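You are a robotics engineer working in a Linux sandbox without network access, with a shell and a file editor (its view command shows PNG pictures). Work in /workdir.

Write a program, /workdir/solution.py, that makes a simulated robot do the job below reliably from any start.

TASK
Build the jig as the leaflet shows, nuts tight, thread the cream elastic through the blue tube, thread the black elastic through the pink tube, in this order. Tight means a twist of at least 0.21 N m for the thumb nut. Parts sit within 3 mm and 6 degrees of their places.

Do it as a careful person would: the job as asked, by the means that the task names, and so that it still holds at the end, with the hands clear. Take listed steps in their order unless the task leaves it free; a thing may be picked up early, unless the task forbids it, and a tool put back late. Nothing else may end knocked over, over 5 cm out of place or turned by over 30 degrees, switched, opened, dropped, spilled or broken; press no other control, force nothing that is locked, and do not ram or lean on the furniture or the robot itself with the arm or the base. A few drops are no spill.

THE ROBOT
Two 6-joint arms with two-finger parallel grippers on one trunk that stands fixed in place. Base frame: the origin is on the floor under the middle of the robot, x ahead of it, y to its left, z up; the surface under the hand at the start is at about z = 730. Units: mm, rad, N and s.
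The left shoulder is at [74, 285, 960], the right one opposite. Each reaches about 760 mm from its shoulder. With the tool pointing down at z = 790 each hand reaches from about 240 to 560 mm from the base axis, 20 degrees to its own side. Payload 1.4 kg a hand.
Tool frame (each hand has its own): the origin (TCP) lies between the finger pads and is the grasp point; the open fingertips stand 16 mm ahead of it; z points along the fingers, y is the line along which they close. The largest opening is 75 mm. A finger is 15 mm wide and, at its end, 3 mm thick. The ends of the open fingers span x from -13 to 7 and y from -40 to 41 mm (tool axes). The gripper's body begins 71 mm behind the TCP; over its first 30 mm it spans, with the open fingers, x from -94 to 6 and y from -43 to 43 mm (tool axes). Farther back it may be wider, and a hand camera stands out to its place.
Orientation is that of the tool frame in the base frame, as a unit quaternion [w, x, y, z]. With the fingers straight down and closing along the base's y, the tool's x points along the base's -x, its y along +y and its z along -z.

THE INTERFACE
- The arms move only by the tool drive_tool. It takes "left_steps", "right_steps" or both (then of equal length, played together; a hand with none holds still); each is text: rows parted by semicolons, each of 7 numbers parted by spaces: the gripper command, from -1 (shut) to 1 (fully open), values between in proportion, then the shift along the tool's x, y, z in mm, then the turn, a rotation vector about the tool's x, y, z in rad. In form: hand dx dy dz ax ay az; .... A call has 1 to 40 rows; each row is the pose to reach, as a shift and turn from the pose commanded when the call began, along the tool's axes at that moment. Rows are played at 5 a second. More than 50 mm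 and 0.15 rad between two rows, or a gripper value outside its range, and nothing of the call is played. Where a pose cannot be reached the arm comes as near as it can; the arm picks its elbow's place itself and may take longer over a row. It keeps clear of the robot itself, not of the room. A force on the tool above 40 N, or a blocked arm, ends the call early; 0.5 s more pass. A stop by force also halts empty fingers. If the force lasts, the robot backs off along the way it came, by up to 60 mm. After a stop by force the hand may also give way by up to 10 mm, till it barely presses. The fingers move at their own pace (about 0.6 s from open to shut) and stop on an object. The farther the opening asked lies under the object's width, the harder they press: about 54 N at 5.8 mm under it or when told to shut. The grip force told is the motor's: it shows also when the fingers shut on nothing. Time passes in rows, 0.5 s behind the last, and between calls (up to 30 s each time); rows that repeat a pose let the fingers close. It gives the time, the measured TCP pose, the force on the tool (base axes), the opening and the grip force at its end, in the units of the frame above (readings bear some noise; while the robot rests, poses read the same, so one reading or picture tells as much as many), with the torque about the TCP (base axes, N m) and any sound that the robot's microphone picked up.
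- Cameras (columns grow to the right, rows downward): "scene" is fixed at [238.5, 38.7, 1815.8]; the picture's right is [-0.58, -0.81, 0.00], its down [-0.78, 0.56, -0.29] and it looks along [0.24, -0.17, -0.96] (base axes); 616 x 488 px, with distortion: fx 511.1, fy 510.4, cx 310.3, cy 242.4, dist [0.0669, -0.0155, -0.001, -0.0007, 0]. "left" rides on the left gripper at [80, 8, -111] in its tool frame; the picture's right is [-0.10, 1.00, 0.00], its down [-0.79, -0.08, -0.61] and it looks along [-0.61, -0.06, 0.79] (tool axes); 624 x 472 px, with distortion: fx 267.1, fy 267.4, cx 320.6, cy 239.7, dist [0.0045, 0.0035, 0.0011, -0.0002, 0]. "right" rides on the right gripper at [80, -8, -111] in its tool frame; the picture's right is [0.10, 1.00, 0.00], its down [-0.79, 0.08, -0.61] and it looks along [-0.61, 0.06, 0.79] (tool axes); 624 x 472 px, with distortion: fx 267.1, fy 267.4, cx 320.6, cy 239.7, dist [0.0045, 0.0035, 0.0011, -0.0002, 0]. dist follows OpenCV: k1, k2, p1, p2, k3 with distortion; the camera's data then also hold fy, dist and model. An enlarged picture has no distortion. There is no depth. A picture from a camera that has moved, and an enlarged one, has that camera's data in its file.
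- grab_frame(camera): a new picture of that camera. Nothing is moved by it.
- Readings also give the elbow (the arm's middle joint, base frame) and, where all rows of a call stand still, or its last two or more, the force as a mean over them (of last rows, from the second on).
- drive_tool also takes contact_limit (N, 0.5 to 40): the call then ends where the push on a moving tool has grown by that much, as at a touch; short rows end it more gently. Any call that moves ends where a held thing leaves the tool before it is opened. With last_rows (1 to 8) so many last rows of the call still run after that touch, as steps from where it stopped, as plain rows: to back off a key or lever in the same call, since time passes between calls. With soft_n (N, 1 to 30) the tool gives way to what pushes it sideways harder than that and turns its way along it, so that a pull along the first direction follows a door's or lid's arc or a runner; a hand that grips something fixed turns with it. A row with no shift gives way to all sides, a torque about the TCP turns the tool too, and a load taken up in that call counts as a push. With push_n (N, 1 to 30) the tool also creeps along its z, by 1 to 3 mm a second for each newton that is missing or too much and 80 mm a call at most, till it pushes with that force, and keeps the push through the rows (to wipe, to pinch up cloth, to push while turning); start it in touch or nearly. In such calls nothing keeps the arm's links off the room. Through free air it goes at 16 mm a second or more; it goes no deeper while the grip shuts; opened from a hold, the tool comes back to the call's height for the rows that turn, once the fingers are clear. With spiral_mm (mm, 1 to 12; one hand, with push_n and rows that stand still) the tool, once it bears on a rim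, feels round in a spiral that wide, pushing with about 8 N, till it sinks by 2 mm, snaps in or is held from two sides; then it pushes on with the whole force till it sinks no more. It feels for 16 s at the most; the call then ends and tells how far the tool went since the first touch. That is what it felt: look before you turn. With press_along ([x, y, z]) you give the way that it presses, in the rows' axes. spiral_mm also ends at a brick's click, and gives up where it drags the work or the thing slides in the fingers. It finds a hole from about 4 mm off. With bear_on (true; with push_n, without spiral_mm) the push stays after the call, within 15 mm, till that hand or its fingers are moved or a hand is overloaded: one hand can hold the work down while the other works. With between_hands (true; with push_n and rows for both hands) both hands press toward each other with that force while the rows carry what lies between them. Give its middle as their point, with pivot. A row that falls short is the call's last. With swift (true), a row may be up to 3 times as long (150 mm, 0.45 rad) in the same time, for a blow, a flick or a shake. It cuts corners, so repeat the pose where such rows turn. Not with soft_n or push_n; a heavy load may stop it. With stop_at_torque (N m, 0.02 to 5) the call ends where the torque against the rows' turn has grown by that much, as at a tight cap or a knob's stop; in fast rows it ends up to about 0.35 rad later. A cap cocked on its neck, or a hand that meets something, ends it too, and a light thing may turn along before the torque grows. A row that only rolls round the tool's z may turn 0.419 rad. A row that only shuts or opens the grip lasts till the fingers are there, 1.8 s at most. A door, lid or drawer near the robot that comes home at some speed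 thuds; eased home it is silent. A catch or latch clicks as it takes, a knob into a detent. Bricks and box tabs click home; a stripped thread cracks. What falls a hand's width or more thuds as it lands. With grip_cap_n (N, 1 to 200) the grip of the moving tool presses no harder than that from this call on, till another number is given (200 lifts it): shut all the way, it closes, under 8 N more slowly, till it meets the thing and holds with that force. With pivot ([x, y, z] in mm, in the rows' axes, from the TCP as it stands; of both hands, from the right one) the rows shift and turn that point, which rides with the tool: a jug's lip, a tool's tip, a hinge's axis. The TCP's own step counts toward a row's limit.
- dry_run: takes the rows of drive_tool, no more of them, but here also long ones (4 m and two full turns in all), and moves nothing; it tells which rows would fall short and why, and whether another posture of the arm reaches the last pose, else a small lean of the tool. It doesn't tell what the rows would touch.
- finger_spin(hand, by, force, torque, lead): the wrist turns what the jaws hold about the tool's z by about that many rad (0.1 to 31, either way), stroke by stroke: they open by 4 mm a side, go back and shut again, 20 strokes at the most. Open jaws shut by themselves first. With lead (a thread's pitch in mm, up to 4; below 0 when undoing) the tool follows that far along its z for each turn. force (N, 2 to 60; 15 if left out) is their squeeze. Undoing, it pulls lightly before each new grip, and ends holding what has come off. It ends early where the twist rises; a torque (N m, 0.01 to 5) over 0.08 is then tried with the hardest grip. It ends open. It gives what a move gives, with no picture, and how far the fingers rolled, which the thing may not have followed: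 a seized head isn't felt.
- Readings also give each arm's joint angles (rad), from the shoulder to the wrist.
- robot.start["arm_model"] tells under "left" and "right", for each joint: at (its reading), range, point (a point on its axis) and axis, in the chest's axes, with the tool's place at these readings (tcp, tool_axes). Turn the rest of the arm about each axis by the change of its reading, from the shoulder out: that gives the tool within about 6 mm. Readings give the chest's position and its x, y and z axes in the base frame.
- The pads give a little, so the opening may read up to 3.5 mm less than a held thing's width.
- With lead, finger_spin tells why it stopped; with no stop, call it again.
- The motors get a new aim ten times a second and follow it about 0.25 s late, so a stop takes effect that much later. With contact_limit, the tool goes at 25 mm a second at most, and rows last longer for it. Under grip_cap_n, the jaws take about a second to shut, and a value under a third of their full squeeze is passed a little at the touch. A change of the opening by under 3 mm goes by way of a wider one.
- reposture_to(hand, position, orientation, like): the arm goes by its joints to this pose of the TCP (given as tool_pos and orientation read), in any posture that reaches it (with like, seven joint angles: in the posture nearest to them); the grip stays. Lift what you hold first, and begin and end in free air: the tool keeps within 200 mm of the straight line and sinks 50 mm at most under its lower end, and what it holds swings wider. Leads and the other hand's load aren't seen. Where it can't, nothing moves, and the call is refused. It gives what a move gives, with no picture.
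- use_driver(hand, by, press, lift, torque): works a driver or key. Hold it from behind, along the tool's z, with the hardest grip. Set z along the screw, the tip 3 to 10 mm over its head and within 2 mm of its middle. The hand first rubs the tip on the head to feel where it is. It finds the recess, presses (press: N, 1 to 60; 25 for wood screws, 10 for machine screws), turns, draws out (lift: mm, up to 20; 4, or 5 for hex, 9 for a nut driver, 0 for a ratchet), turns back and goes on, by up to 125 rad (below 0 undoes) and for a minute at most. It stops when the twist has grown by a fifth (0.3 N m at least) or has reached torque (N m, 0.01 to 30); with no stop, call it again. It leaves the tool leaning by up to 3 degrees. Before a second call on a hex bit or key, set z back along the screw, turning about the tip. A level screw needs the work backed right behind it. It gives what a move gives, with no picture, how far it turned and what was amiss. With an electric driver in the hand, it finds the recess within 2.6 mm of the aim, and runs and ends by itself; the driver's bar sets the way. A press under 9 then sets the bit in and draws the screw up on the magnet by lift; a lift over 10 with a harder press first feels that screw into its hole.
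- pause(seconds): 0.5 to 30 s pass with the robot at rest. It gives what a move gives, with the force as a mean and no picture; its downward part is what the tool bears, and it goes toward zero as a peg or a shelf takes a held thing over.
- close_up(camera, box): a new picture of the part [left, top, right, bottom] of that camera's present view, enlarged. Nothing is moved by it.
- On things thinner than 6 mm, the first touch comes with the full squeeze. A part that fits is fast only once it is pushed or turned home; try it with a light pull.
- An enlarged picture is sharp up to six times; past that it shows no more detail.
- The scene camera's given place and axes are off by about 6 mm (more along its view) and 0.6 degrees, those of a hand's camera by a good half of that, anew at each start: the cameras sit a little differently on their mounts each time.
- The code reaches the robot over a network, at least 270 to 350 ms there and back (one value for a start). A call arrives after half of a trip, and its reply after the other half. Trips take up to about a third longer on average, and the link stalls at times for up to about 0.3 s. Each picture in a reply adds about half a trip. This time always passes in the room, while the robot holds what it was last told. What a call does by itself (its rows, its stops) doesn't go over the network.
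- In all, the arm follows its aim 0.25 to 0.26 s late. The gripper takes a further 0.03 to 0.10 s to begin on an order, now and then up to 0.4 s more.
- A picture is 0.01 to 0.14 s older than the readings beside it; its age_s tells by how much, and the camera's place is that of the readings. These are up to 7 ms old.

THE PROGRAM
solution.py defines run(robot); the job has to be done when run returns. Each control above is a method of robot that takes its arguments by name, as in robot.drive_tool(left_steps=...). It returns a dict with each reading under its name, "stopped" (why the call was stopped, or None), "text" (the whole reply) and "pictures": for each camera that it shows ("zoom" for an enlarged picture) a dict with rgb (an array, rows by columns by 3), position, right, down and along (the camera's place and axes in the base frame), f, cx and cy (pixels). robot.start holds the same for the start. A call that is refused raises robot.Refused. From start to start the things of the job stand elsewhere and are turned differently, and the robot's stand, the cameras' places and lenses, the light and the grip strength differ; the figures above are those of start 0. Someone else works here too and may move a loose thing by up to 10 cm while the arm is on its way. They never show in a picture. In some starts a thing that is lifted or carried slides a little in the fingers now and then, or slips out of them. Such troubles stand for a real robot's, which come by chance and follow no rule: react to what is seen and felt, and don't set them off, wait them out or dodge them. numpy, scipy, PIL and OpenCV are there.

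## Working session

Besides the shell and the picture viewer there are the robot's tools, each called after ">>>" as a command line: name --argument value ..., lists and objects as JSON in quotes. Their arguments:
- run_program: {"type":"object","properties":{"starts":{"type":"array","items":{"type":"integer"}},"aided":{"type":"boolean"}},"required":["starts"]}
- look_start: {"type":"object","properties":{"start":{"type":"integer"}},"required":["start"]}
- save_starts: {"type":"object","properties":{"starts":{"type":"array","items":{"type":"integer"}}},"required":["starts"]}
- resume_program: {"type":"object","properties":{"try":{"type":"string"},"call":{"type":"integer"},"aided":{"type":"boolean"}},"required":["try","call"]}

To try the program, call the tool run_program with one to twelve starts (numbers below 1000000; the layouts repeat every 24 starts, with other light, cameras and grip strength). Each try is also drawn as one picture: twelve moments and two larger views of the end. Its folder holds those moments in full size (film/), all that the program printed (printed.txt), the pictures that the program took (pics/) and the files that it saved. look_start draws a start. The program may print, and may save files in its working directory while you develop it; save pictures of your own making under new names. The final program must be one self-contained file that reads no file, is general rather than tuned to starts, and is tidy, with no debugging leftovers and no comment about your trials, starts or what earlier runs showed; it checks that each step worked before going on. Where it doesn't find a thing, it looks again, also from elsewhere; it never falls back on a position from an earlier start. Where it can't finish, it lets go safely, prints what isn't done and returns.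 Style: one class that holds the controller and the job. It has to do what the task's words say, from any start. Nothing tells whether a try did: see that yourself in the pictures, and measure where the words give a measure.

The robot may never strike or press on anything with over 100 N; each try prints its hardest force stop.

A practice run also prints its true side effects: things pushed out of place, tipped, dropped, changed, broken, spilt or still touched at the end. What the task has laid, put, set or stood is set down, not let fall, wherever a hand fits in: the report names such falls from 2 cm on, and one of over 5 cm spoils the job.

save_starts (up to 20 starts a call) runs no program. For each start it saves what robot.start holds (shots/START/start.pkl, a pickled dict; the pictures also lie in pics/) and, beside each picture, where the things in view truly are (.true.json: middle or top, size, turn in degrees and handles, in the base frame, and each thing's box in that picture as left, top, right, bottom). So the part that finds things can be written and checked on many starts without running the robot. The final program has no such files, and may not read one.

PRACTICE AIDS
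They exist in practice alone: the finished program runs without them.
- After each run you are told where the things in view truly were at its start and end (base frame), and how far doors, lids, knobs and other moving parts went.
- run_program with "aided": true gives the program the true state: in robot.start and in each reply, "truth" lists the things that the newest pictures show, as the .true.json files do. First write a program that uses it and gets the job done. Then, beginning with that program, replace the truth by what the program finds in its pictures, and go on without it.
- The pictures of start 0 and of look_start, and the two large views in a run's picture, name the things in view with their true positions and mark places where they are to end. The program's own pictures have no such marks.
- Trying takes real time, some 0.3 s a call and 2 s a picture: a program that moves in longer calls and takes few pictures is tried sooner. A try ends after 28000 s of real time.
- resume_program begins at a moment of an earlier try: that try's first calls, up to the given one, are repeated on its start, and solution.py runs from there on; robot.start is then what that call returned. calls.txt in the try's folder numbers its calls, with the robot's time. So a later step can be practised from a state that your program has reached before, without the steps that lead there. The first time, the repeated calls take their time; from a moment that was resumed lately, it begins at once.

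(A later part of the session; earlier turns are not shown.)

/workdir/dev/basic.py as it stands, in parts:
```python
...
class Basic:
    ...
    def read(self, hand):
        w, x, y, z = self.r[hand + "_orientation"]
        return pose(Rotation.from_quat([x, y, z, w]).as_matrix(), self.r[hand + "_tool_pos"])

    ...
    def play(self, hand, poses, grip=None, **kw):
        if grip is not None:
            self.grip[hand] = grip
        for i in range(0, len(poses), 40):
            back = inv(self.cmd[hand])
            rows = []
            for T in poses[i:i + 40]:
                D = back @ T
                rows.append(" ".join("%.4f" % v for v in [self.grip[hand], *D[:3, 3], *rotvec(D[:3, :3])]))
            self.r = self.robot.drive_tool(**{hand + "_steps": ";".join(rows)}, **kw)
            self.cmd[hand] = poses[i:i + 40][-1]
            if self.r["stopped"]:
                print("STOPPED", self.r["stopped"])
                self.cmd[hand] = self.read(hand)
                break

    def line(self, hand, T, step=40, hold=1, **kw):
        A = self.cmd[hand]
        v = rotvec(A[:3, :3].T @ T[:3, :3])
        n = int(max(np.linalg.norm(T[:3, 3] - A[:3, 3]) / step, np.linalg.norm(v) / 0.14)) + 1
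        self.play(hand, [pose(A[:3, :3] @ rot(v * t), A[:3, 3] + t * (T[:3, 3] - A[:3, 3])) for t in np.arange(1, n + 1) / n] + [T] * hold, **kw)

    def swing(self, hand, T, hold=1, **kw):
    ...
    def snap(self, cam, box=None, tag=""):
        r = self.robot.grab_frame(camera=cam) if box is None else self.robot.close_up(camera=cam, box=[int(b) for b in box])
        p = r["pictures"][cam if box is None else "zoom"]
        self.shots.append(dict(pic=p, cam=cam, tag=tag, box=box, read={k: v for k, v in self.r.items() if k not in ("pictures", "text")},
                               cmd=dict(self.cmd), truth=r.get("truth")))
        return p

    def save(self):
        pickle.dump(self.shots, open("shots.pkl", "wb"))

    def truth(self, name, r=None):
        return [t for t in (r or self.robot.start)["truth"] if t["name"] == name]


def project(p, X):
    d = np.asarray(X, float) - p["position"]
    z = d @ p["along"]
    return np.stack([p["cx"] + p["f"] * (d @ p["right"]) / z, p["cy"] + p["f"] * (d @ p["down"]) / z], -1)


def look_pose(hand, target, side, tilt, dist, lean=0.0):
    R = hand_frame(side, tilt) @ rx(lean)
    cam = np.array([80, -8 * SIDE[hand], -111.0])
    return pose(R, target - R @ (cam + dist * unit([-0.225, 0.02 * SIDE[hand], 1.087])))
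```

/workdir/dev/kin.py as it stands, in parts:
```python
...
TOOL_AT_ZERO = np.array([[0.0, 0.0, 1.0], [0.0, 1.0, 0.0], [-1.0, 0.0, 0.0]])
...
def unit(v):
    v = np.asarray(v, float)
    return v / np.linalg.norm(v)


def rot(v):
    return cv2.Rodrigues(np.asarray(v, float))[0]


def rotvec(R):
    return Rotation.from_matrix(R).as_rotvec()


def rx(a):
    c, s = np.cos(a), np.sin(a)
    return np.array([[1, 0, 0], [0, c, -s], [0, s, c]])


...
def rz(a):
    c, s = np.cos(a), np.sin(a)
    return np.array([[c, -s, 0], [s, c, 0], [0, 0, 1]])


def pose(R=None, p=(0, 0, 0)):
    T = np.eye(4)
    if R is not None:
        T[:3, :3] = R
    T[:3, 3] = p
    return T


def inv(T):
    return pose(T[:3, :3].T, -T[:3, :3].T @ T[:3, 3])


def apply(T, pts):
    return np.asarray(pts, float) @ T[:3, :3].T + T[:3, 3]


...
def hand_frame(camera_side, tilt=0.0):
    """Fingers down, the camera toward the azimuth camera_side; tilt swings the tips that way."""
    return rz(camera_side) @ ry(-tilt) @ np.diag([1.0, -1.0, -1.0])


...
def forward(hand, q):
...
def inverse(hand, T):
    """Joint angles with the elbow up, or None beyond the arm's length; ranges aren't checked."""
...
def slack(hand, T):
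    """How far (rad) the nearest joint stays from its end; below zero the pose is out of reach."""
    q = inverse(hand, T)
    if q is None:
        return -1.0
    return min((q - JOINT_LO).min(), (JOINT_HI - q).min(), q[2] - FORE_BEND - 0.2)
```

```bash
cd /workdir; d=$(ls -d runs/* | tail -1); echo $d; cat $d/log.txt $d/printed.txt
```

```text
runs/005_start10
[[-0.     0.    -0.001  0.218]
 [ 0.     0.     0.001 -0.093]
 [ 0.001  0.001 -0.    -0.096]
 [ 0.     0.     0.     0.   ]] [-0.889  0.054  1.844  1.231  1.575 -0.879] [-0.888  0.056  1.843  1.232  1.576 -0.878]
180 -15 0.1347661255130101 [ 523.199 -121.756  941.468]
   q err [ 0.007 -0.015  0.008 -0.008 -0.008 -0.007] fk [-0.139  0.523  0.112] [-3.9, -1.4, -1.1] 4.2
180 -35 1.1353375504893746 [ 480.26  -137.637  906.977]
   q err [ 0.004  0.022 -0.02   0.028 -0.011 -0.004] fk [-0.266  0.579  0.132] [2.2, 0.9, -0.6] 7.1
180 -55 0.5364833595370961 [ 420.407 -160.695  880.536]
   q err [ 0.002  0.017 -0.012  0.024 -0.01  -0.002] fk [0.204 0.469 0.516] [0.9, 0.7, 0.0] 10.1
140 -15 0.7913267515296922 [ 515.158 -165.892  912.275]
   q err [-0.002 -0.022  0.022 -0.021  0.01  -0.012] fk [ 0.027 -0.004  0.282] [-3.5, -0.8, -0.6] 13.9
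100 -10 0.7964033269993853 [ 497.006 -142.174  913.154]
   q err [-0.004  0.028 -0.014  0.011 -0.012 -0.015] fk [0.097 0.17  0.004] [1.7, 1.4, 0.2] 17.4
90 30 0.45267657205667033 [ 543.451 -222.195  884.105]
   q err [-0.003 -0.01  -0.004  0.004  0.02   0.006] fk [-0.102  0.082 -0.043] [-3.8, 0.8, -0.5] 21.0
90 50 -0.07336325268294791 [ 556.383 -256.334  842.93 ]
90 -30 0.4626479521586897 [474.45  -83.576 902.757]
   q err [-0.054  0.054 -0.04   0.033 -0.117 -0.043] fk [-0.106 -0.693 -0.103] [2.6, 1.7, -0.3] 24.9
180 -20 0.4346522506889483 [ 493.965 -133.408  963.794]
   q err [-0.053  0.068 -0.091  0.054 -0.069 -0.016] fk [0.084 0.102 0.324] [-4.7, -1.4, -1.1] 29.5
220 -15 0.8010100955540465 [485.313 -95.699 910.052]
   q err [-0.054  0.072 -0.064  0.06  -0.103 -0.008] fk [ 0.313 -0.147 -0.249] [3.1, 1.2, -0.3] 33.1
260 -10 0.8004749926776151 [ 486.467 -129.295  910.887]
   q err [-0.052  0.081 -0.072  0.063 -0.076 -0.005] fk [ 0.343 -0.039  0.315] [2.6, 0.5, 0.3] 36.5
270 30 0.4764795455321529 [468.688 -40.78  882.592]
   q err [-0.276 -0.278  0.293 -0.23  -0.503 -0.066] fk [ 0.241 -0.004  0.59 ] [-2.2, -2.4, -0.3] 39.2
270 50 0.06450475545948153 [455.92   -7.077 841.807]
270 -30 0.4622949499674476 [ 508.321 -188.359  900.764]
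   q err [-0.293  0.234  0.028 -0.07  -0.465 -0.042] fk [ 0.045  0.256 -0.194] [-0.1, 0.3, 0.8] 43.4
180 -30 0.6778399983305223 [ 525.116 -209.859  903.198]
   q err [-0.248  0.291  0.02  -0.077 -0.438 -0.044] fk [-0.109 -0.405 -0.047] [-3.8, 1.1, 0.4] 47.9
180 -30 0.6778399983305223 [ 525.116 -209.859  903.198]
   q err [-0.248  0.291  0.018 -0.077 -0.438 -0.042] fk [ 0.312 -0.395  0.417] [-2.5, 0.8, -0.2] 50.5
```

```bash
cd /workdir; cat > dev/mont.py <<'E'
import sys,cv2,numpy as np
def mont(ims,cols,out,scale=1.0):
    ims=[cv2.imread(i) if isinstance(i,str) else i for i in ims]
    h,w=int(ims[0].shape[0]*scale),int(ims[0].shape[1]*scale)
    ims=[cv2.resize(i,(w,h),interpolation=cv2.INTER_AREA) for i in ims]
    while len(ims)%cols: ims.append(np.zeros((h,w,3),np.uint8))
    cv2.imwrite(out,np.vstack([np.hstack(ims[i:i+cols]) for i in range(0,len(ims),cols)]))
if __name__=='__main__':
    mont(sys.argv[3:],int(sys.argv[1]),'/workdir/tmp/m.png',float(sys.argv[2]))
E
python3 dev/mont.py 3 1 $(ls runs/005_start10/pics/*zoom.png | head -9)
```

```text
(no output)
```

View /workdir/tmp/m.png

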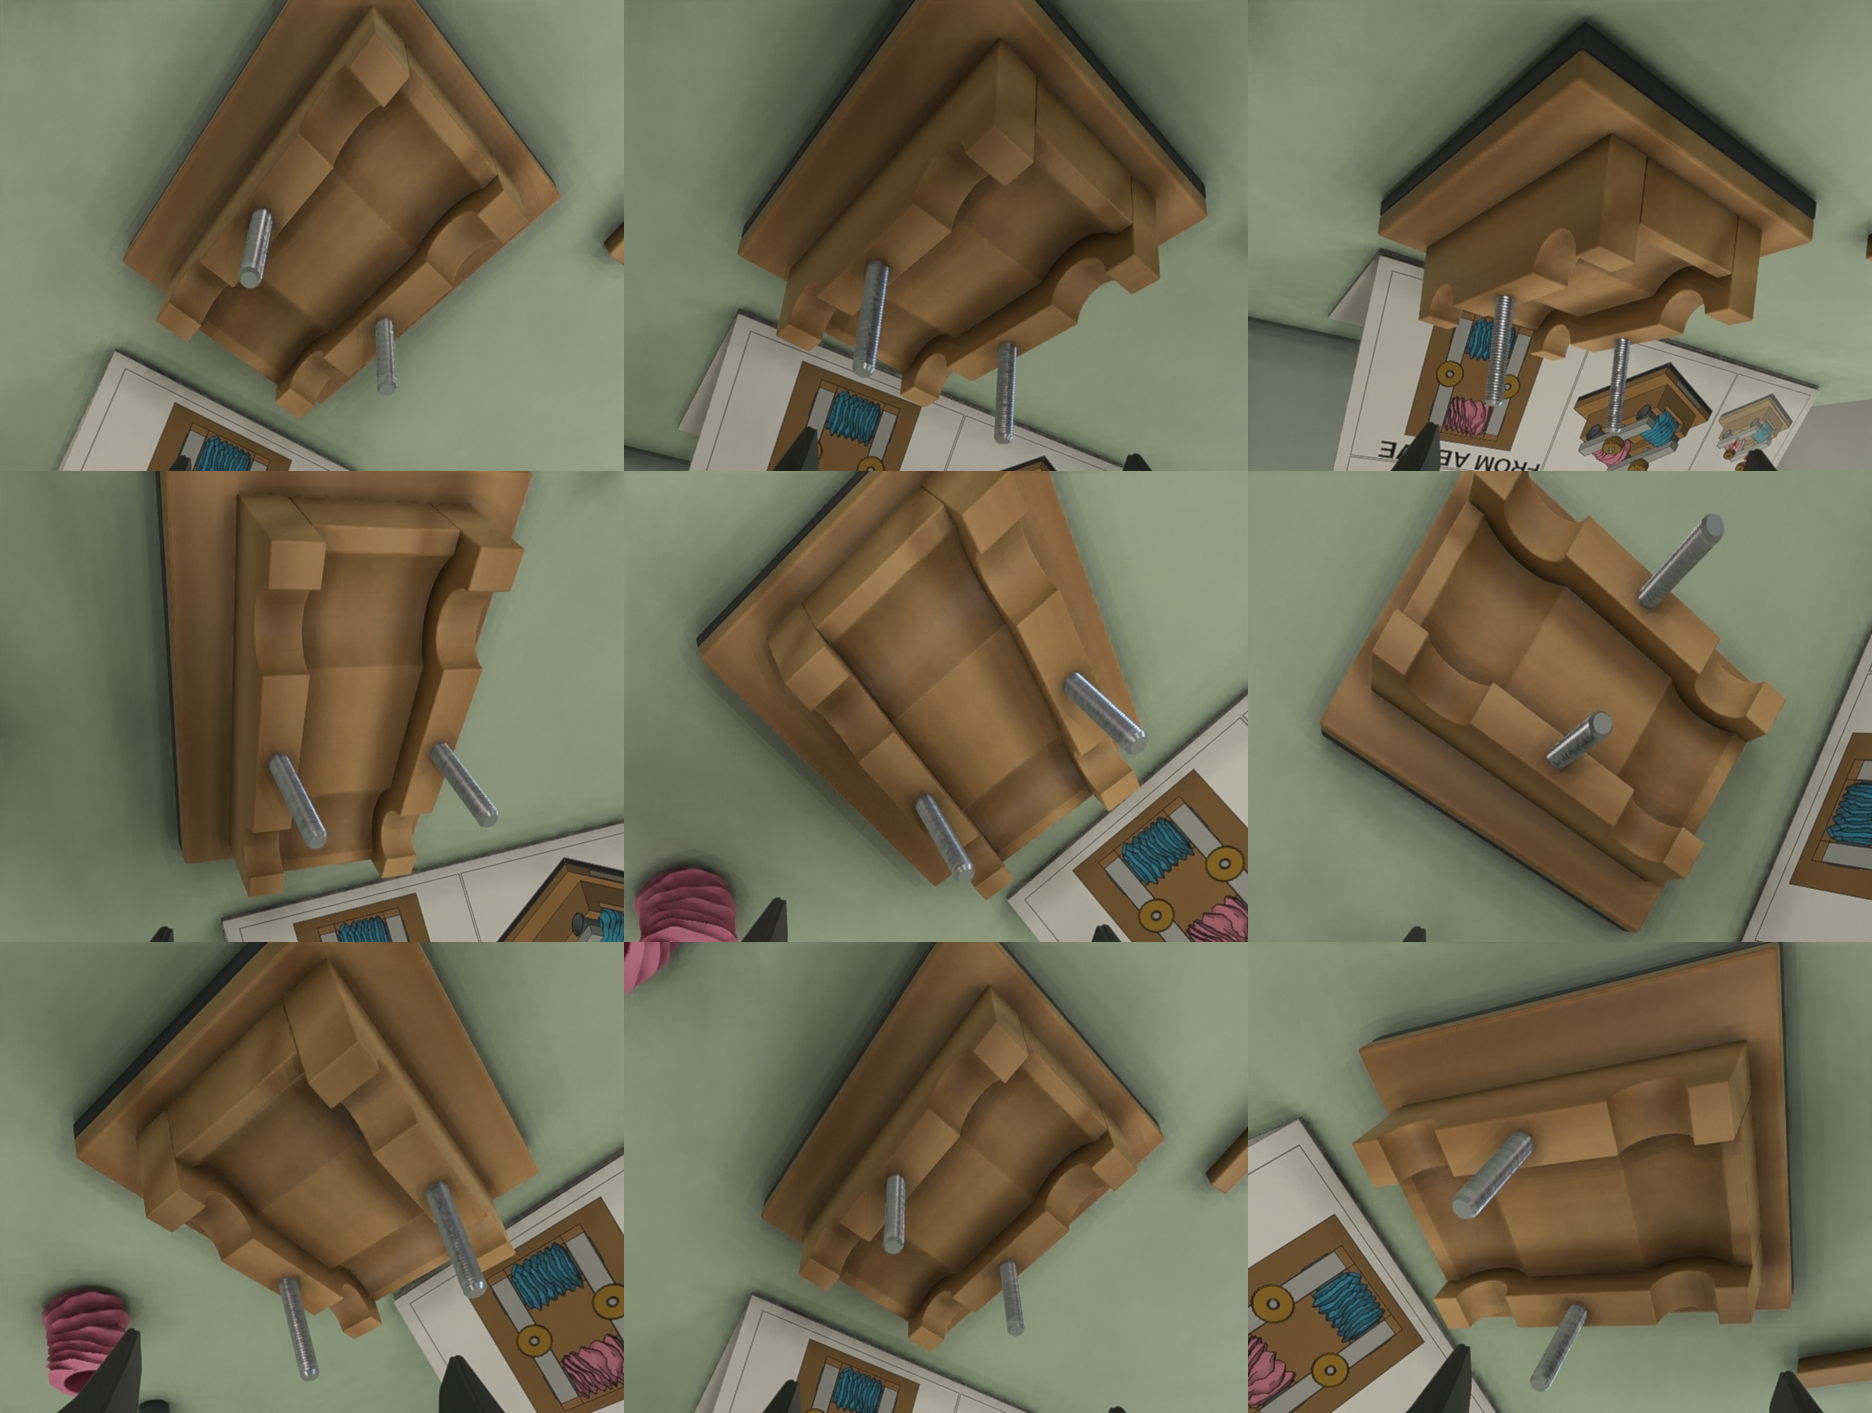

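```bash
cd /workdir; cat > tmp/ba.py <<'E'
import sys; sys.path.insert(0,'dev')
from kin import *
import pickle
from scipy.optimize import least_squares
np.set_printoptions(precision=2,suppress=True,linewidth=150)
S=[s for s in pickle.load(open('runs/005_start10/shots.pkl','rb')) if s['box'] is not None]
names=dict(h0=8,h1=20,xi=26,xo=41,yl=70,hr=54,xs=33,ya=55,yb=29,hb=40,yc=22)
A={2:[('-65,80,0',1585,20),('-65,80,h0',1583,51),('-65,80,h1',1582,78),('-65,-80,0',1380,203),('-65,-80,h0',1380,216),('-65,-80,h1',1379,233),('65,80,0',1816,203),('65,80,h0',1815,220),('65,80,h1',1812,240),
('-xo,yl,h1',1612,134),('-xo,yl,hr',1602,243),('-xi,yl,hr',1636,257),('xi,yl,hr',1721,307),('xo,yl,hr',1752,320),('xo,yl,h1',1761,229),('-xs,0,104',1494,401),('xs,0,104',1616,428),('-xi,yl,h1',1647,157)],
3:[('-xo,yl,h1',240,495),('-xo,yl,hr',271,540),('-xi,yl,hr',326,542),('-xo,ya,hr',269,588),('-xi,ya,hr',321,589),('xi,yl,hr',473,546),('xo,yl,hr',523,549),('xo,ya,hr',509,592),('xi,ya,hr',462,591),('-xo,yb,hr',263,676),('-xi,yb,hr',309,675),('xi,yb,hr',438,669),('xo,yb,hr',481,668),('-xo,-yb,hr',254,832),('xo,-yb,hr',433,811),('-xs,0,104',316,839),('xs,0,104',488,818),('-xo,-yl,hr',249,896),('-xi,-yl,hr',282,893),('xo,-yl,hr',411,875),('-65,-80,h1',186,863),('xi,yc,hb',423,665),('xi,yl,hb',459,532)],
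5:[('-65,80,h1',1321,723),('-65,-80,h1',1637,932),('-xo,yl,hr',1373,650),('-xi,yl,hr',1397,614),('-xi,ya,hr',1428,636),('-xo,ya,hr',1406,673),('-xo,yb,hr',1472,717),('-xi,yb,hr',1492,682),('-xi,-yb,hr',1634,790),('-xo,-yb,hr',1616,824),('-xo,-yl,hr',1688,877),('-xi,-yl,hr',1703,846),('-xs,0,104',1602,723),('xs,0,104',1713,525),('xo,yb,hr',1582,517),('xi,yb,hr',1564,550),('xo,-yb,hr',1719,638),('xi,-yb,hr',1704,672),('xo,-yl,hr',1785,700),('xi,-yl,hr',1769,733),('xi,yc,hb',1565,587),('xi,-yc,hb',1673,680)]}
TB=pose(rz(np.radians(78)),[551,-114,730])
def camT(p): return pose(np.array([p['right'],p['down'],p['along']]).T,p['position'])
def res(x):
    P=dict(zip(names,x)); r=[]
    for k,(i,L) in enumerate(A.items()):
        p=S[i]['pic']; d=x[len(names)+6*k:][:6]
        C=camT(p)@pose(rot(d[3:]),d[:3])
        for e,u,v in L:
            X=apply(inv(C)@TB,eval(e,P.copy()))
            r+=[p['cx']+p['f']*X[0]/X[2]-(u-624*(i%3)),p['cy']+p['f']*X[1]/X[2]-(v-472*(i//3))]
    return np.array(r)
s=least_squares(res,list(names.values())+[0]*18,loss='soft_l1')
print(dict(zip(names,s.x.round(2).tolist()))); print(s.x[len(names):].reshape(-1,6)*[1,1,1,57.3,57.3,57.3]); print(np.sqrt(np.mean(s.fun**2)), np.abs(s.fun).max())
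E
python3 tmp/ba.py
```

```text
{'h0': 9.97, 'h1': 19.1, 'xi': 26.37, 'xo': 42.57, 'yl': 70.34, 'hr': 57.43, 'xs': 34.8, 'ya': 58.22, 'yb': 32.64, 'hb': 43.04, 'yc': 27.44}
[[-14.84  -3.53  -0.78   1.26   2.53  -2.09]
 [ -8.03   3.21   1.78   1.58   0.85  -2.91]
 [ -4.82   1.47   2.35   0.3    0.41  -2.03]]
2.083240544556041 7.011938583805147
```

```bash
cd /workdir; cat > tmp/trk.py <<'E'
import sys; sys.path.insert(0,'/workdir/dev')
from kin import *
import pickle
from scipy.optimize import least_squares
np.set_printoptions(precision=2,suppress=True,linewidth=170)
def camT(p):
    R=np.array([p['right'],p['down'],p['along']]).T
    u,_,v=np.linalg.svd(R)
    return pose(u@v,p['position'])
def seg(a,b,n):
    a,b=np.array(a,float),np.array(b,float); t=(np.arange(n)+.5)/n*.9+.05
    return np.hstack([a+t[:,None]*(b-a),np.tile(unit(b-a),(n,1))])
def base_edges(P,eye):
    globals().update(P); E=[];L=[]
    def add(l,e): E.append(e); L.extend([l]*len(e))
    for sx in (-1,1):
        for z,l in ((0,'pad0'),(h0,'pad1'),(h1,'plate')):
            add(l,seg((sx*65,-80,z),(sx*65,80,z),24)); add(l,seg((-65,sx*80,z),(65,sx*80,z),20))
        add('railfoot',seg((sx*xo,-yl,h1),(sx*xo,yl,h1),20)); add('railfoot',seg((-xo,sx*yl,h1),(xo,sx*yl,h1),12))
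        for x in (xi,xo):
            add('railtop',seg((sx*x,-yb,hr),(sx*x,yb,hr),12))
        for sy in (-1,1):
            add('corner',seg((sx*65,sy*80,0),(sx*65,sy*80,h1),4))
            add('railv',seg((sx*xo,sy*yl,h1),(sx*xo,sy*yl,hr),6));add('railvi',seg((sx*xi,sy*yl,h1),(sx*xi,sy*yl,hr),6))
            for x in (xi,xo):
                add('railtop',seg((sx*x,sy*ya,hr),(sx*x,sy*yl,hr),3))
                c=(ya+yb)/2; w=(ya-yb)/2; dz=(w*w-sd*sd)/(2*sd); r=dz+sd; a=np.linspace(-1,1,8)*np.arcsin(min(1,w/r))*.9*(1 if dz>0 else 1)
                add('saddle',np.stack([a*0+sx*x,sy*c+r*np.sin(a),hr+dz-r*np.cos(a),a*0,np.cos(a),np.sin(a)],1))
            for y in (yb,ya,yl): add('railx',seg((sx*xi,sy*y,hr),(sx*xo,sy*y,hr),4))
        for y in (yc,yd,yl): add('trough',seg((-xi,sx*y,hb),(xi,sx*y,hb),8))
        d=unit((eye-[sx*xs,0,0])*[1,1,0]); n=np.array([-d[1],d[0],0])
        for s in (-1,1): add('stud',seg(np.array([sx*xs,0,hr+2])+s*n*rs,np.array([sx*xs,0,hs-2])+s*n*rs,8))
        a=np.arctan2(d[1],d[0])+np.pi+np.linspace(-.9,.9,5)
        add('studtop',np.stack([sx*xs+(rs-.8)*np.cos(a),(rs-.8)*np.sin(a),a*0+hs,-np.sin(a),np.cos(a),a*0],1))
    B=[((-65,-80,0),(65,80,h1)),((-xo,-yl,0),(xo,yl,hb-8)),((-xo,-yc,0),(xo,yc,hb))]
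    for sx in (-1,1):
        B.append(((-xo,sx*yd,0),(xo,sx*yl,hb)))
        B.append(((sx*xi,-yl,0),(sx*xo,yl,hr-sd))); B.append(((sx*xi,-yb,0),(sx*xo,yb,hr))); B.append(((sx*xs-3,-3,0),(sx*xs+3,3,hs-1)))
        for sy in (-1,1): B.append(((sx*xi,sy*ya,0),(sx*xo,sy*yl,hr)))
    return np.vstack(E),np.array(L),np.sort(np.array(B,float),1)
def visible(X,eye,B):
    d=eye-X; d/=np.linalg.norm(d,axis=1)[:,None]
    t=(B[None]+np.array([.15,-.15])[None,None,:,None]-X[:,None,None,:])/d[:,None,None,:]
    a=t.min(2).max(2); b=t.max(2).min(2)
    return ~((a<b)&(b>0)).any(1)
def proj(p,X): return np.stack([p['cx']+p['f']*X[:,0]/X[:,2],p['cy']+p['f']*X[:,1]/X[:,2]],1)
def search(img,uv,n,rng):
    s=np.arange(-rng-1,rng+1.01,.5); t=np.stack([-n[:,1],n[:,0]],1); prof=0
    for k in (-2,-1,0,1,2):
        m=(uv[:,None]+s[None,:,None]*n[:,None]+k*t[:,None]).astype(np.float32)
        prof=prof+cv2.remap(img,m[...,0],m[...,1],cv2.INTER_LINEAR,borderMode=cv2.BORDER_REPLICATE)/5
    g=np.linalg.norm(prof[:,2:]-prof[:,:-2],axis=2); s=s[1:-1]
    pk=(g[:,1:-1]>=g[:,2:])&(g[:,1:-1]>g[:,:-2])
    sc=np.where(pk,np.minimum(g[:,1:-1],.12),0)*np.exp(-.5*(s[1:-1]/rng*1.5)**2)
    i=sc.argmax(1)+1; r=np.arange(len(i)); a,b,c=g[r,i-1],g[r,i],g[r,i+1]
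    return s[i]+.25*(a-c)/np.minimum(a-2*b+c,-1e-9),np.where(sc.max(1)>0,b,0)
def prep(p): return cv2.GaussianBlur(np.log(p['rgb'].astype(np.float32)+12),(0,0),.7)
def match(p,img,T,P,rng):
    eye=inv(T)[:3,3]; E,L,B=base_edges(P,eye); v=visible(E[:,:3],eye,B)
    uv=proj(p,apply(T,E[:,:3])); t=proj(p,apply(T,E[:,:3]+E[:,3:]*.1))-uv; t/=np.linalg.norm(t,axis=1)[:,None]+1e-9; n=np.stack([t[:,1],-t[:,0]],1)
    v&=(uv[:,0]>3)&(uv[:,1]>3)&(uv[:,0]<img.shape[1]-4)&(uv[:,1]<img.shape[0]-4)
    o,g=search(img,uv,n,rng); v&=g>.025
    return v,uv+o[:,None]*n,n,eye,L
def fitpose(p,img,T,P,ranges):
    for rng in ranges:
        v,uv,n,eye,L=match(p,img,T,P,rng); X=base_edges(P,eye)[0][v,:3]
        f=lambda d:((proj(p,apply(T@pose(rot(d[3:]/100),d[:3]),X))-uv[v])*n[v]).sum(1)
        s=least_squares(f,np.zeros(6),loss='cauchy',f_scale=max(.5,rng/5),max_nfev=10); T=T@pose(rot(s.x[3:]/100),s.x[:3])
    return T,np.mean(np.abs(s.fun)<1),v.sum()
def draw(p,T,P):
    im=p['rgb'][...,::-1].copy(); eye=inv(T)[:3,3]; E,L,B=base_edges(P,eye)
    for u in proj(p,apply(T,E[visible(E[:,:3],eye,B),:3])): cv2.circle(im,tuple((u*16).astype(int)),16,(0,255,255),-1,cv2.LINE_AA,4)
    return im
if __name__=='__main__':
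    from mont import mont
    S=[s for s in pickle.load(open('runs/005_start10/shots.pkl','rb')) if s['box'] is not None]
    P=dict(h0=10,h1=19.5,xi=26,xo=42,yl=70,hr=57,xs=34,ya=58,yb=32,hb=43,yc=27,yd=63,sd=11,rs=4,hs=104)
    TB=pose(rz(np.radians(78)),[551,-114,730]); R=[]
    for s in S:
        p=s['pic']; img=prep(p); best=None
        for d in [(-9,0,1,1,1.2,-2.3),(-14,-3,0,1.2,2.5,-2),(-5,2,2,.3,.4,-2),(0,0,0,0,0,-2),(-5,2,0,0,-1.5,-2),(-5,2,0,-1.5,0,-2),(-5,2,0,2,0,-2)]:
            T=inv(camT(p)@pose(rot(np.radians(d[3:])),d[:3]))@TB
            r=fitpose(p,img,T,P,[20,14,10,7,5,3,3])
            if best is None or r[1]>best[1]: best=r
            if best[1]>.7: break
        print(best[1:]); 
        if best[1]>.55: R.append([s,img,best[0]])
    for it in range(4):
        M=[match(s['pic'],img,T,P,4 if it<2 else 3) for s,img,T in R]
        def f(x):
            Q=dict(zip(P,x)); o=[]
            for k,((s,img,T),(v,uv,n,eye,L)) in enumerate(zip(R,M)):
                d=x[len(P)+6*k:][:6]
                o.append(((proj(s['pic'],apply(T@pose(rot(d[3:]/100),d[:3]),base_edges(Q,eye)[0][v,:3]))-uv[v])*n[v]).sum(1))
            return np.concatenate(o)
        s=least_squares(f,list(P.values())+[0]*6*len(R),loss='cauchy',f_scale=.5,max_nfev=6)
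        for k,r in enumerate(R):
            d=s.x[len(P)+6*k:][:6]; r[2]=r[2]@pose(rot(d[3:]/100),d[:3])
        P=dict(zip(P,s.x.round(2).tolist())); print(P,np.median(np.abs(s.fun)))
    for s,img,T in R:
        C=camT(s['pic']); Ct=TB@inv(T); D=inv(C)@Ct
        print(np.delete(s['read']['right_joint angles'],2),'cam',D[:3,3],np.degrees(rotvec(D[:3,:3])),'world',Ct[:3,3]-C[:3,3],np.degrees(rotvec(Ct[:3,:3]@C[:3,:3].T)))
    pickle.dump([(s['read'],camT(s['pic']),TB@inv(T)) for s,img,T in R],open('tmp/cal10.pkl','wb'))
    mont([draw(s['pic'],T,P) for s,img,T in R[1:4]+R[5:6]],2,'tmp/m.png')
E
time python3 tmp/trk.py
```

```text
(np.float64(0.7222222222222222), np.int64(450))
(np.float64(0.6485849056603774), np.int64(424))
(np.float64(0.7310344827586207), np.int64(435))
(np.float64(0.6982097186700768), np.int64(391))
(np.float64(0.7514450867052023), np.int64(346))
(np.float64(0.7188264058679706), np.int64(409))
(np.float64(0.6540284360189573), np.int64(422))
(np.float64(0.7516339869281046), np.int64(459))
(np.float64(0.7245119305856833), np.int64(461))
(np.float64(0.6727748691099477), np.int64(382))
(np.float64(0.7146529562982005), np.int64(389))
(np.float64(0.6628571428571428), np.int64(175))
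(np.float64(0.6627565982404692), np.int64(341))
(np.float64(0.6559766763848397), np.int64(343))
{'h0': 10.08, 'h1': 19.54, 'xi': 26.08, 'xo': 42.78, 'yl': 70.05, 'hr': 57.38, 'xs': 34.46, 'ya': 57.86, 'yb': 32.38, 'hb': 43.35, 'yc': 27.36, 'yd': 62.92, 'sd': 12.63, 'rs': 3.95, 'hs': 103.68} 0.3319471162985697
{'h0': 10.33, 'h1': 19.67, 'xi': 26.16, 'xo': 42.95, 'yl': 70.12, 'hr': 57.84, 'xs': 34.63, 'ya': 57.94, 'yb': 32.49, 'hb': 43.82, 'yc': 27.41, 'yd': 62.99, 'sd': 12.67, 'rs': 3.94, 'hs': 104.18} 0.2972320306786339
{'h0': 10.35, 'h1': 19.69, 'xi': 26.17, 'xo': 42.96, 'yl': 70.12, 'hr': 57.9, 'xs': 34.68, 'ya': 57.94, 'yb': 32.49, 'hb': 43.87, 'yc': 27.41, 'yd': 63.0, 'sd': 12.67, 'rs': 3.95, 'hs': 104.25} 0.28969762716157405
{'h0': 10.35, 'h1': 19.68, 'xi': 26.18, 'xo': 42.97, 'yl': 70.12, 'hr': 57.92, 'xs': 34.68, 'ya': 57.94, 'yb': 32.48, 'hb': 43.89, 'yc': 27.41, 'yd': 63.0, 'sd': 12.67, 'rs': 3.96, 'hs': 104.27} 0.2868874438577269
[ 0.37  0.93  0.58  1.35  1.56 -0.  ] cam [-12.67  -0.87   2.14] [ 0.98  2.25 -2.22] world [  6.83 -10.79  -1.72] [-0.87  0.73  3.1 ]
[0.37 0.37 1.77 0.43 1.56 0.  ] cam [-12.65  -2.33   2.08] [ 1.38  2.26 -2.31] world [  6.72 -10.92  -2.29] [-1.97  0.72  2.82]
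[ 0.37  0.05  2.51 -0.34  1.57  0.  ] cam [-13.76  -3.47   1.46] [ 1.41  2.41 -2.13] world [  7.21 -12.06  -2.43] [-2.64  0.53  2.26]
[0.16 0.55 1.43 0.72 1.35 0.48] cam [-10.91   0.12   2.99] [ 1.09  1.42 -2.49] world [ 1.42 -9.96 -5.18] [-1.3   0.31  2.76]
[0.27 0.46 1.61 0.67 1.61 1.25] cam [-10.85  -1.38   5.12] [ 0.32  1.03 -3.03] world [-4.55 -7.96 -7.86] [-1.57  0.81  2.68]
[-0.11  0.91  1.08  1.09  1.    1.21] cam [-5.46 -0.54  2.6 ] [ 0.01  0.7  -2.15] world [-4.24 -1.15 -4.18] [-0.54 -0.53  2.13]
[0.54 0.54 1.55 0.77 2.02 1.55] cam [-12.02  -3.37   5.11] [-0.05  1.67 -3.56] world [-6.44 -8.9  -7.83] [-2.13  1.6   2.9 ]
[ 0.31  0.69  0.98  1.15  1.5  -0.01] cam [-12.13   0.27   2.04] [ 1.22  1.92 -2.28] world [  6.83 -10.15  -1.29] [-1.23  0.67  2.9 ]
[ 0.52  0.64  1.36  0.79  1.7  -0.49] cam [-14.72  -4.21   2.05] [ 1.25  2.63 -1.86] world [12.83 -8.59 -0.01] [-1.75  1.26  2.7 ]
[ 0.4   0.49  1.59  0.7   1.44 -1.26] cam [-12.51  -4.95   1.93] [ 0.57  3.12 -1.25] world [13.54  0.78 -0.74] [-1.73  0.77  2.83]
[ 0.56  0.61  1.43  0.83  1.66 -1.27] cam [-12.77  -5.09   1.52] [ 0.22  3.03 -1.72] world [13.75  1.42 -0.46] [-1.52  1.03  2.97]
[-0.16  0.7   1.66  0.65  0.54 -1.64] cam [-17.67  -2.93  -1.31] [-2.02  2.49 -0.98] world [17.7  -2.32  1.97] [ 1.19 -1.33  2.84]
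[-0.24  0.99  1.3   0.78  0.49 -0.43] cam [-9.97  0.01  5.45] [ 0.78  1.59 -1.35] world [ 8.41 -1.47 -7.49] [-0.48 -1.31  1.73]
[-0.24  0.99  1.29  0.78  0.49 -0.43] cam [-10.05  -0.08   5.4 ] [ 0.77  1.61 -1.34] world [ 8.37 -1.51 -7.61] [-0.46 -1.32  1.74]
real	3m23.216s
user	3m27.990s
sys	0m0.378s
```

View /workdir/tmp/m.png

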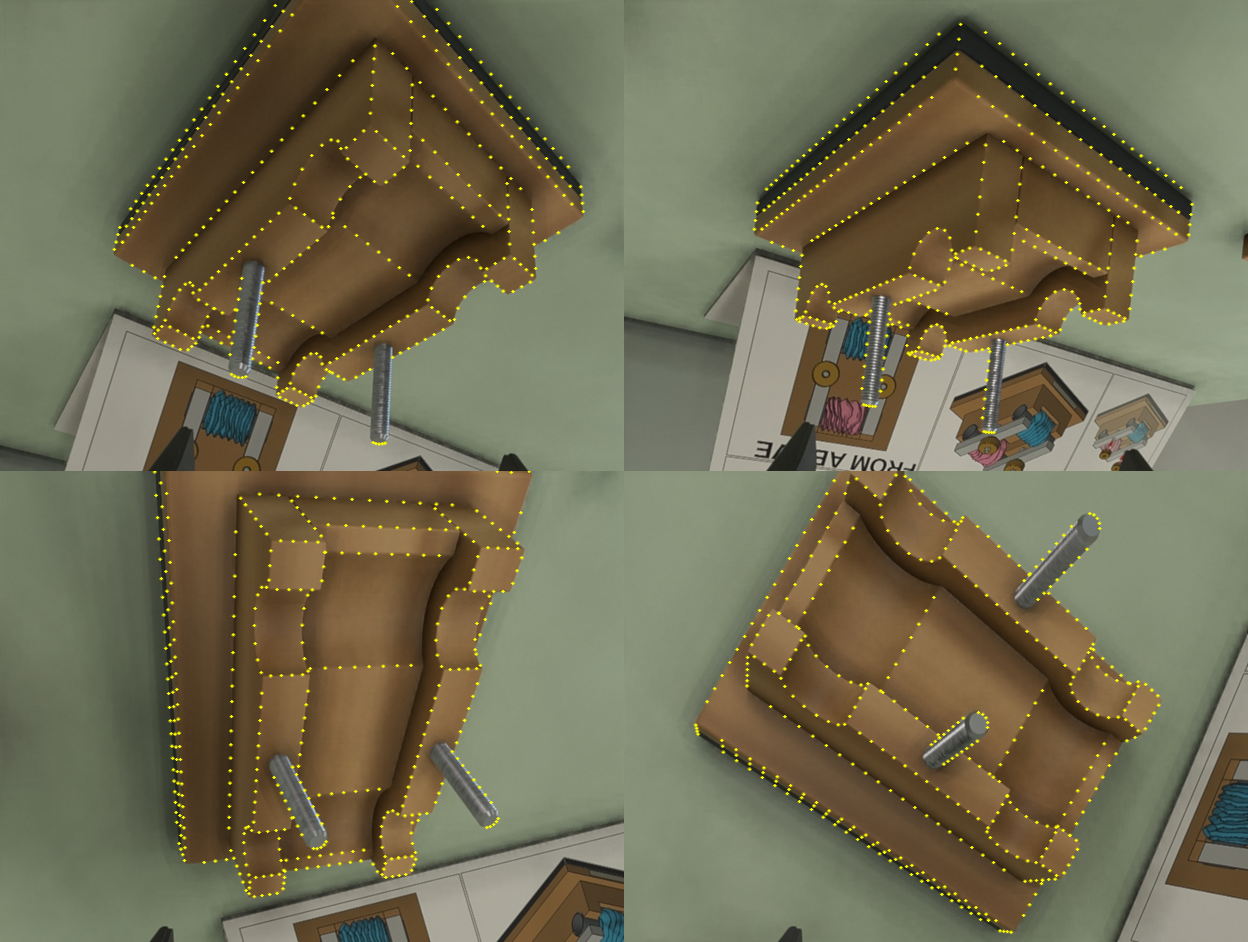

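```bash
cd /workdir
cat > tmp/calfit.py <<'E'
import sys; sys.path.insert(0,'/workdir/dev')
from kin import *
import pickle
from scipy.optimize import least_squares
np.set_printoptions(precision=2,suppress=True,linewidth=170)
D=pickle.load(open('tmp/cal10.pkl','rb'))
D=D[:11]+D[12:]
def rd(r):
    w,x,y,z=r['right_orientation']; return pose(Rotation.from_quat([x,y,z,w]).as_matrix(),r['right_tool_pos'])
M=np.mean([inv(rd(r))@C for r,C,Ct in D],0); print(M.round(4))
def P6(d): return pose(rot(np.radians(d[3:])),d[:3])
def model(x,r,C,mode):
    q=inverse('right',rd(r)); T=forward('right',q)
    dq=np.radians(x[:6]).copy()
    if mode>0:
        # gravity moment arms
        c=T[:3,3]-T[:3,:3]@[44,0,100]
        for j in range(1,6):
            e=np.zeros(6);e[j]=1e-4; T2=forward('right',q+e); dz=((T2[:3,3]-T2[:3,:3]@[44,0,100])[2]-c[2])/1e-4
            dq[j]+=-np.radians(x[16+j-1])*dz/(400 if j<3 else 100)
    B=pose(None,[551,-114,730]); W=B@pose(rz(np.radians(x[15])),x[12:15])@inv(B)
    return W@forward('right',q+dq)@P6(x[6:12])@inv(T)@C
for mode in (0,1):
    def res(x):
        o=[]
        for r,C,Ct in D:
            E=inv(Ct)@model(x,r,C,mode); R=rotvec(E[:3,:3]); o+=list(apply(E,[0,-100,250])-[0,-100,250])+list(np.degrees(R)*4)
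        return np.r_[o,x[:6]/10,x[6:9]/6,x[9:12]/1,x[12:15]/.5,x[15]/.4,x[16:]/5]
    s=least_squares(res,np.zeros(21))
    print(mode,'dq',s.x[:6],'mount',s.x[6:12],'base',s.x[12:16],'grav',s.x[16:]); print((s.fun[:6*len(D)].reshape(-1,6)/[1,1,1,4,4,4]))
E
python3 tmp/calfit.py
```

```text
[[   0.1    -0.79   -0.61   80.88]
 [   1.      0.08    0.06   -7.26]
 [  -0.     -0.61    0.79 -110.63]
 [   0.      0.      0.      1.  ]]
0 dq [-0.24  0.27 -0.45  1.31  0.15 -3.04] mount [-0.26 -3.22  4.59 -0.27  0.09  0.04] base [1.58 0.55 0.13 0.32] grav [0. 0. 0. 0. 0.]
[[-0.82 -2.3  -0.88  0.23 -0.14 -0.03]
 [-0.87  1.11  0.81 -0.18 -0.14  0.09]
 [-0.86  1.64  2.23 -0.2  -0.29 -0.07]
 [-0.31 -0.57  0.41 -0.02  0.12  0.1 ]
 [ 0.89  0.07 -0.1   0.12  0.26  0.07]
 [-2.42 -1.73  0.48  0.39  0.27 -0.2 ]
 [ 0.39  1.19  0.94  0.12 -0.02  0.32]
 [ 0.3  -1.93 -0.13 -0.01  0.15  0.09]
 [ 1.56  1.85  0.09 -0.21 -0.02 -0.2 ]
 [ 0.28  1.26  0.31 -0.18 -0.24 -0.23]
 [ 1.73 -0.37  0.27  0.18 -0.03  0.01]
 [ 0.1  -0.09 -2.29 -0.12  0.03  0.02]
 [ 0.1  -0.05 -2.25 -0.12  0.01  0.02]]
1 dq [-0.13  1.52 -1.57  1.36  0.29 -2.83] mount [-0.12 -3.54  4.73 -0.3   0.02  0.05] base [0.89 0.27 0.46 0.42] grav [-0.91  0.99  0.27 -0.09  0.  ]
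[[-0.74 -1.23 -1.32  0.04 -0.21 -0.07]
 [-0.59  0.06  0.45 -0.01 -0.14  0.14]
 [-0.39 -1.22  1.16  0.23 -0.25  0.07]
 [-0.32 -0.88  0.28  0.01  0.04  0.11]
 [ 0.59 -0.3   0.07  0.05  0.16  0.02]
 [-1.45 -1.45  0.49  0.21  0.35 -0.25]
 [ 0.95  1.31  0.93 -0.06  0.02  0.38]
 [ 0.34 -1.5  -0.3  -0.08  0.1   0.07]
 [ 1.4   2.45  0.03 -0.24 -0.07 -0.22]
 [ 0.24  1.26  0.63 -0.17 -0.16 -0.14]
 [ 1.06  0.06  0.26  0.2  -0.05  0.  ]
 [-0.51  0.74 -1.41 -0.09  0.09 -0.07]
 [-0.5   0.78 -1.37 -0.08  0.07 -0.07]]
```

```bash
cd /workdir; python3 - <<'E'
s=open('dev/basic.py').read()
s=s.replace('''            self.cmd[hand] = poses[i:i + 40][-1]
''','''            self.cmd[hand] = poses[i:i + 40][-1]
            self.odd()
''')
s=s.replace('''    def line(self''','''    def odd(self):
        for l in self.r["text"].split("\\n"):
            if not l.startswith(("left_", "right_", "chest", "clock")) and "joints allow" not in l: print("   TEXT:", l)

    def line(self''')
open('dev/basic.py','w').write(s)
E
cat > dev/e2.py <<'E'

DQ = np.radians([-0.24, 0.27, -0.45, 1.31, 0.15, -3.04])
def cm(T): return forward("right", inverse("right", T) - DQ)
def run(robot):
    b = Basic(robot)
    h = "right"
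    b.swing("left", pose(hand_frame(np.radians(200)), [300, 400, 980]))
    sc = robot.start["pictures"]["scene"]
    # gripper from the scene camera
    for roll, g in [(0, 1), (0, -1), (1.57, 1), (-1.57, -1)]:
        T = pose(rz(0.9) @ rx(roll) @ TOOL_AT_ZERO, [400, 100, 1100])
        print(slack(h, T)); b.swing(h, cm(T), grip=g, hold=4)
        c = project(sc, apply(T, [0, 0, -110]))
        b.snap("scene", [c[0] - 130, c[1] - 103, c[0] + 130, c[1] + 103], tag="grip")
        b.snap(h, [0, 0, 624, 472], tag="fingers")
    b.grip[h] = 1
    def view(name, X, side, tilt, dist, half, lean=0):
        rad = np.arctan2(X[1] + 300, X[0] - 60)
        T = look_pose(h, X, rad + np.radians(side), np.radians(tilt), dist, lean)
        print(name, slack(h, T), T[:3, 3])
        if slack(h, T) < 0.05: return
        up = b.cmd[h].copy(); up[2, 3] = max(up[2, 3], 900); 
        if b.cmd[h][2, 3] < 899: b.line(h, up, hold=0)
        up = T.copy(); up[2, 3] = max(up[2, 3], 900); b.swing(h, cm(up), hold=0); b.line(h, cm(T), hold=2)
        b.snap(h, [320 - half * 1.32, 110 - half, 320 + half * 1.32, 110 + half], tag=name)
    for name, k in [("thumb nut", 1), ("bunched pink tube", 0), ("bunched blue tube", 0), ("guide pipe", 0), ("clamp bar", 0)]:
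        X = np.array(b.truth(name)[k]["centre"])
        view(name, X, 180, 0, 250, 60 if name != "thumb nut" else 40)
        view(name, X, 180, -55, 260 if name != "guide pipe" else 300, 60 if name != "thumb nut" else 40)
    b.swing(h, pose(hand_frame(np.pi), [300, -400, 980]))
    b.save()
E
cat dev/kin.py dev/basic.py dev/e2.py > solution.py
```

```text
(no output)
```

>>> run_program --starts '[10]' --aided true

```text
start 10: the program ran to its end; ended at 56 s after 33 calls; force stops 0; side effects: none; picture: runs/006_start10/film.png
truly, at the start (base frame, mm): jig base middle [551.0, -114.0, 782.0], turned 78.0 degrees; bunched blue tube middle [491.0, -453.0, 754.0], turned 104.0 degrees; guide pipe middle [403.0, -605.0, 774.0], turned 127.0 degrees; clamp bar middle [351.0, -500.0, 736.0], turned 85.0 degrees; bunched pink tube middle [513.0, -273.0, 754.0], turned -165.0 degrees; guide pipe middle [612.0, -376.0, 774.0], turned -75.0 degrees; clamp bar middle [598.0, -539.0, 736.0], turned 74.0 degrees; thumb nut middle [387.0, -393.0, 738.0], turned -93.0 degrees; thumb nut middle [374.0, -273.0, 738.0], turned -43.0 degrees; cream elastic middle [406.0, 227.0, 732.0]; blue tube top [491.0, -453.0, 754.0], turned 104.0 degrees; black elastic middle [462.0, 290.0, 728.0]; pink tube top [513.0, -273.0, 754.0], turned -165.0 degrees; bodkin middle [358.0, 96.0, 732.0], turned -100.0 degrees; bodkin middle [471.0, 153.0, 740.0], turned -78.0 degrees
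truly, at the end (base frame, mm): jig base middle [551.0, -114.0, 782.0], turned 78.0 degrees; bunched blue tube middle [491.0, -453.0, 754.0], turned 104.0 degrees; guide pipe middle [403.0, -605.0, 774.0], turned 127.0 degrees; clamp bar middle [351.0, -500.0, 736.0], turned 85.0 degrees; bunched pink tube middle [513.0, -273.0, 754.0], turned -165.0 degrees; guide pipe middle [612.0, -376.0, 774.0], turned -75.0 degrees; clamp bar middle [598.0, -539.0, 736.0], turned 74.0 degrees; thumb nut middle [387.0, -393.0, 738.0], turned -93.0 degrees; thumb nut middle [374.0, -273.0, 738.0], turned -43.0 degrees; cream elastic middle [406.0, 227.0, 732.0]; blue tube top [491.0, -453.0, 754.0], turned 104.0 degrees; black elastic middle [462.0, 290.0, 728.0]; pink tube top [513.0, -273.0, 754.0], turned -165.0 degrees; bodkin middle [471.0, 153.0, 740.0], turned -78.0 degrees; bodkin middle [358.0, 96.0, 732.0], turned -100.0 degrees
```

```bash
cd /workdir; d=$(ls -d runs/* | tail -1); echo $d; cat $d/log.txt $d/printed.txt; python3 dev/mont.py 4 .75 $(ls $d/pics/*zoom.png | tail -n +9)
```

```text
runs/006_start10
0.9771313227723728
0.9771313227723728
0.4890000000000001
0.4890000000000001
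thumb nut 0.5204214174186363 [ 402.927 -267.003  871.771]
thumb nut -0.09683300459556499 [ 272.155 -278.429  842.713]
bunched pink tube -1.0 [ 542.074 -267.764  887.771]
bunched pink tube 0.3664370943633206 [ 411.048 -275.754  858.713]
bunched blue tube -1.0 [ 519.814 -459.518  887.771]
bunched blue tube 0.3798215368365354 [ 396.047 -415.774  858.713]
guide pipe -1.0 [ 427.245 -621.88   907.771]
guide pipe 0.3349132895878739 [ 301.101 -510.917  894.536]
clamp bar 0.4404445758328184 [ 377.156 -513.734  869.771]
clamp bar -0.01661479852795411 [ 268.871 -439.53   840.713]
```

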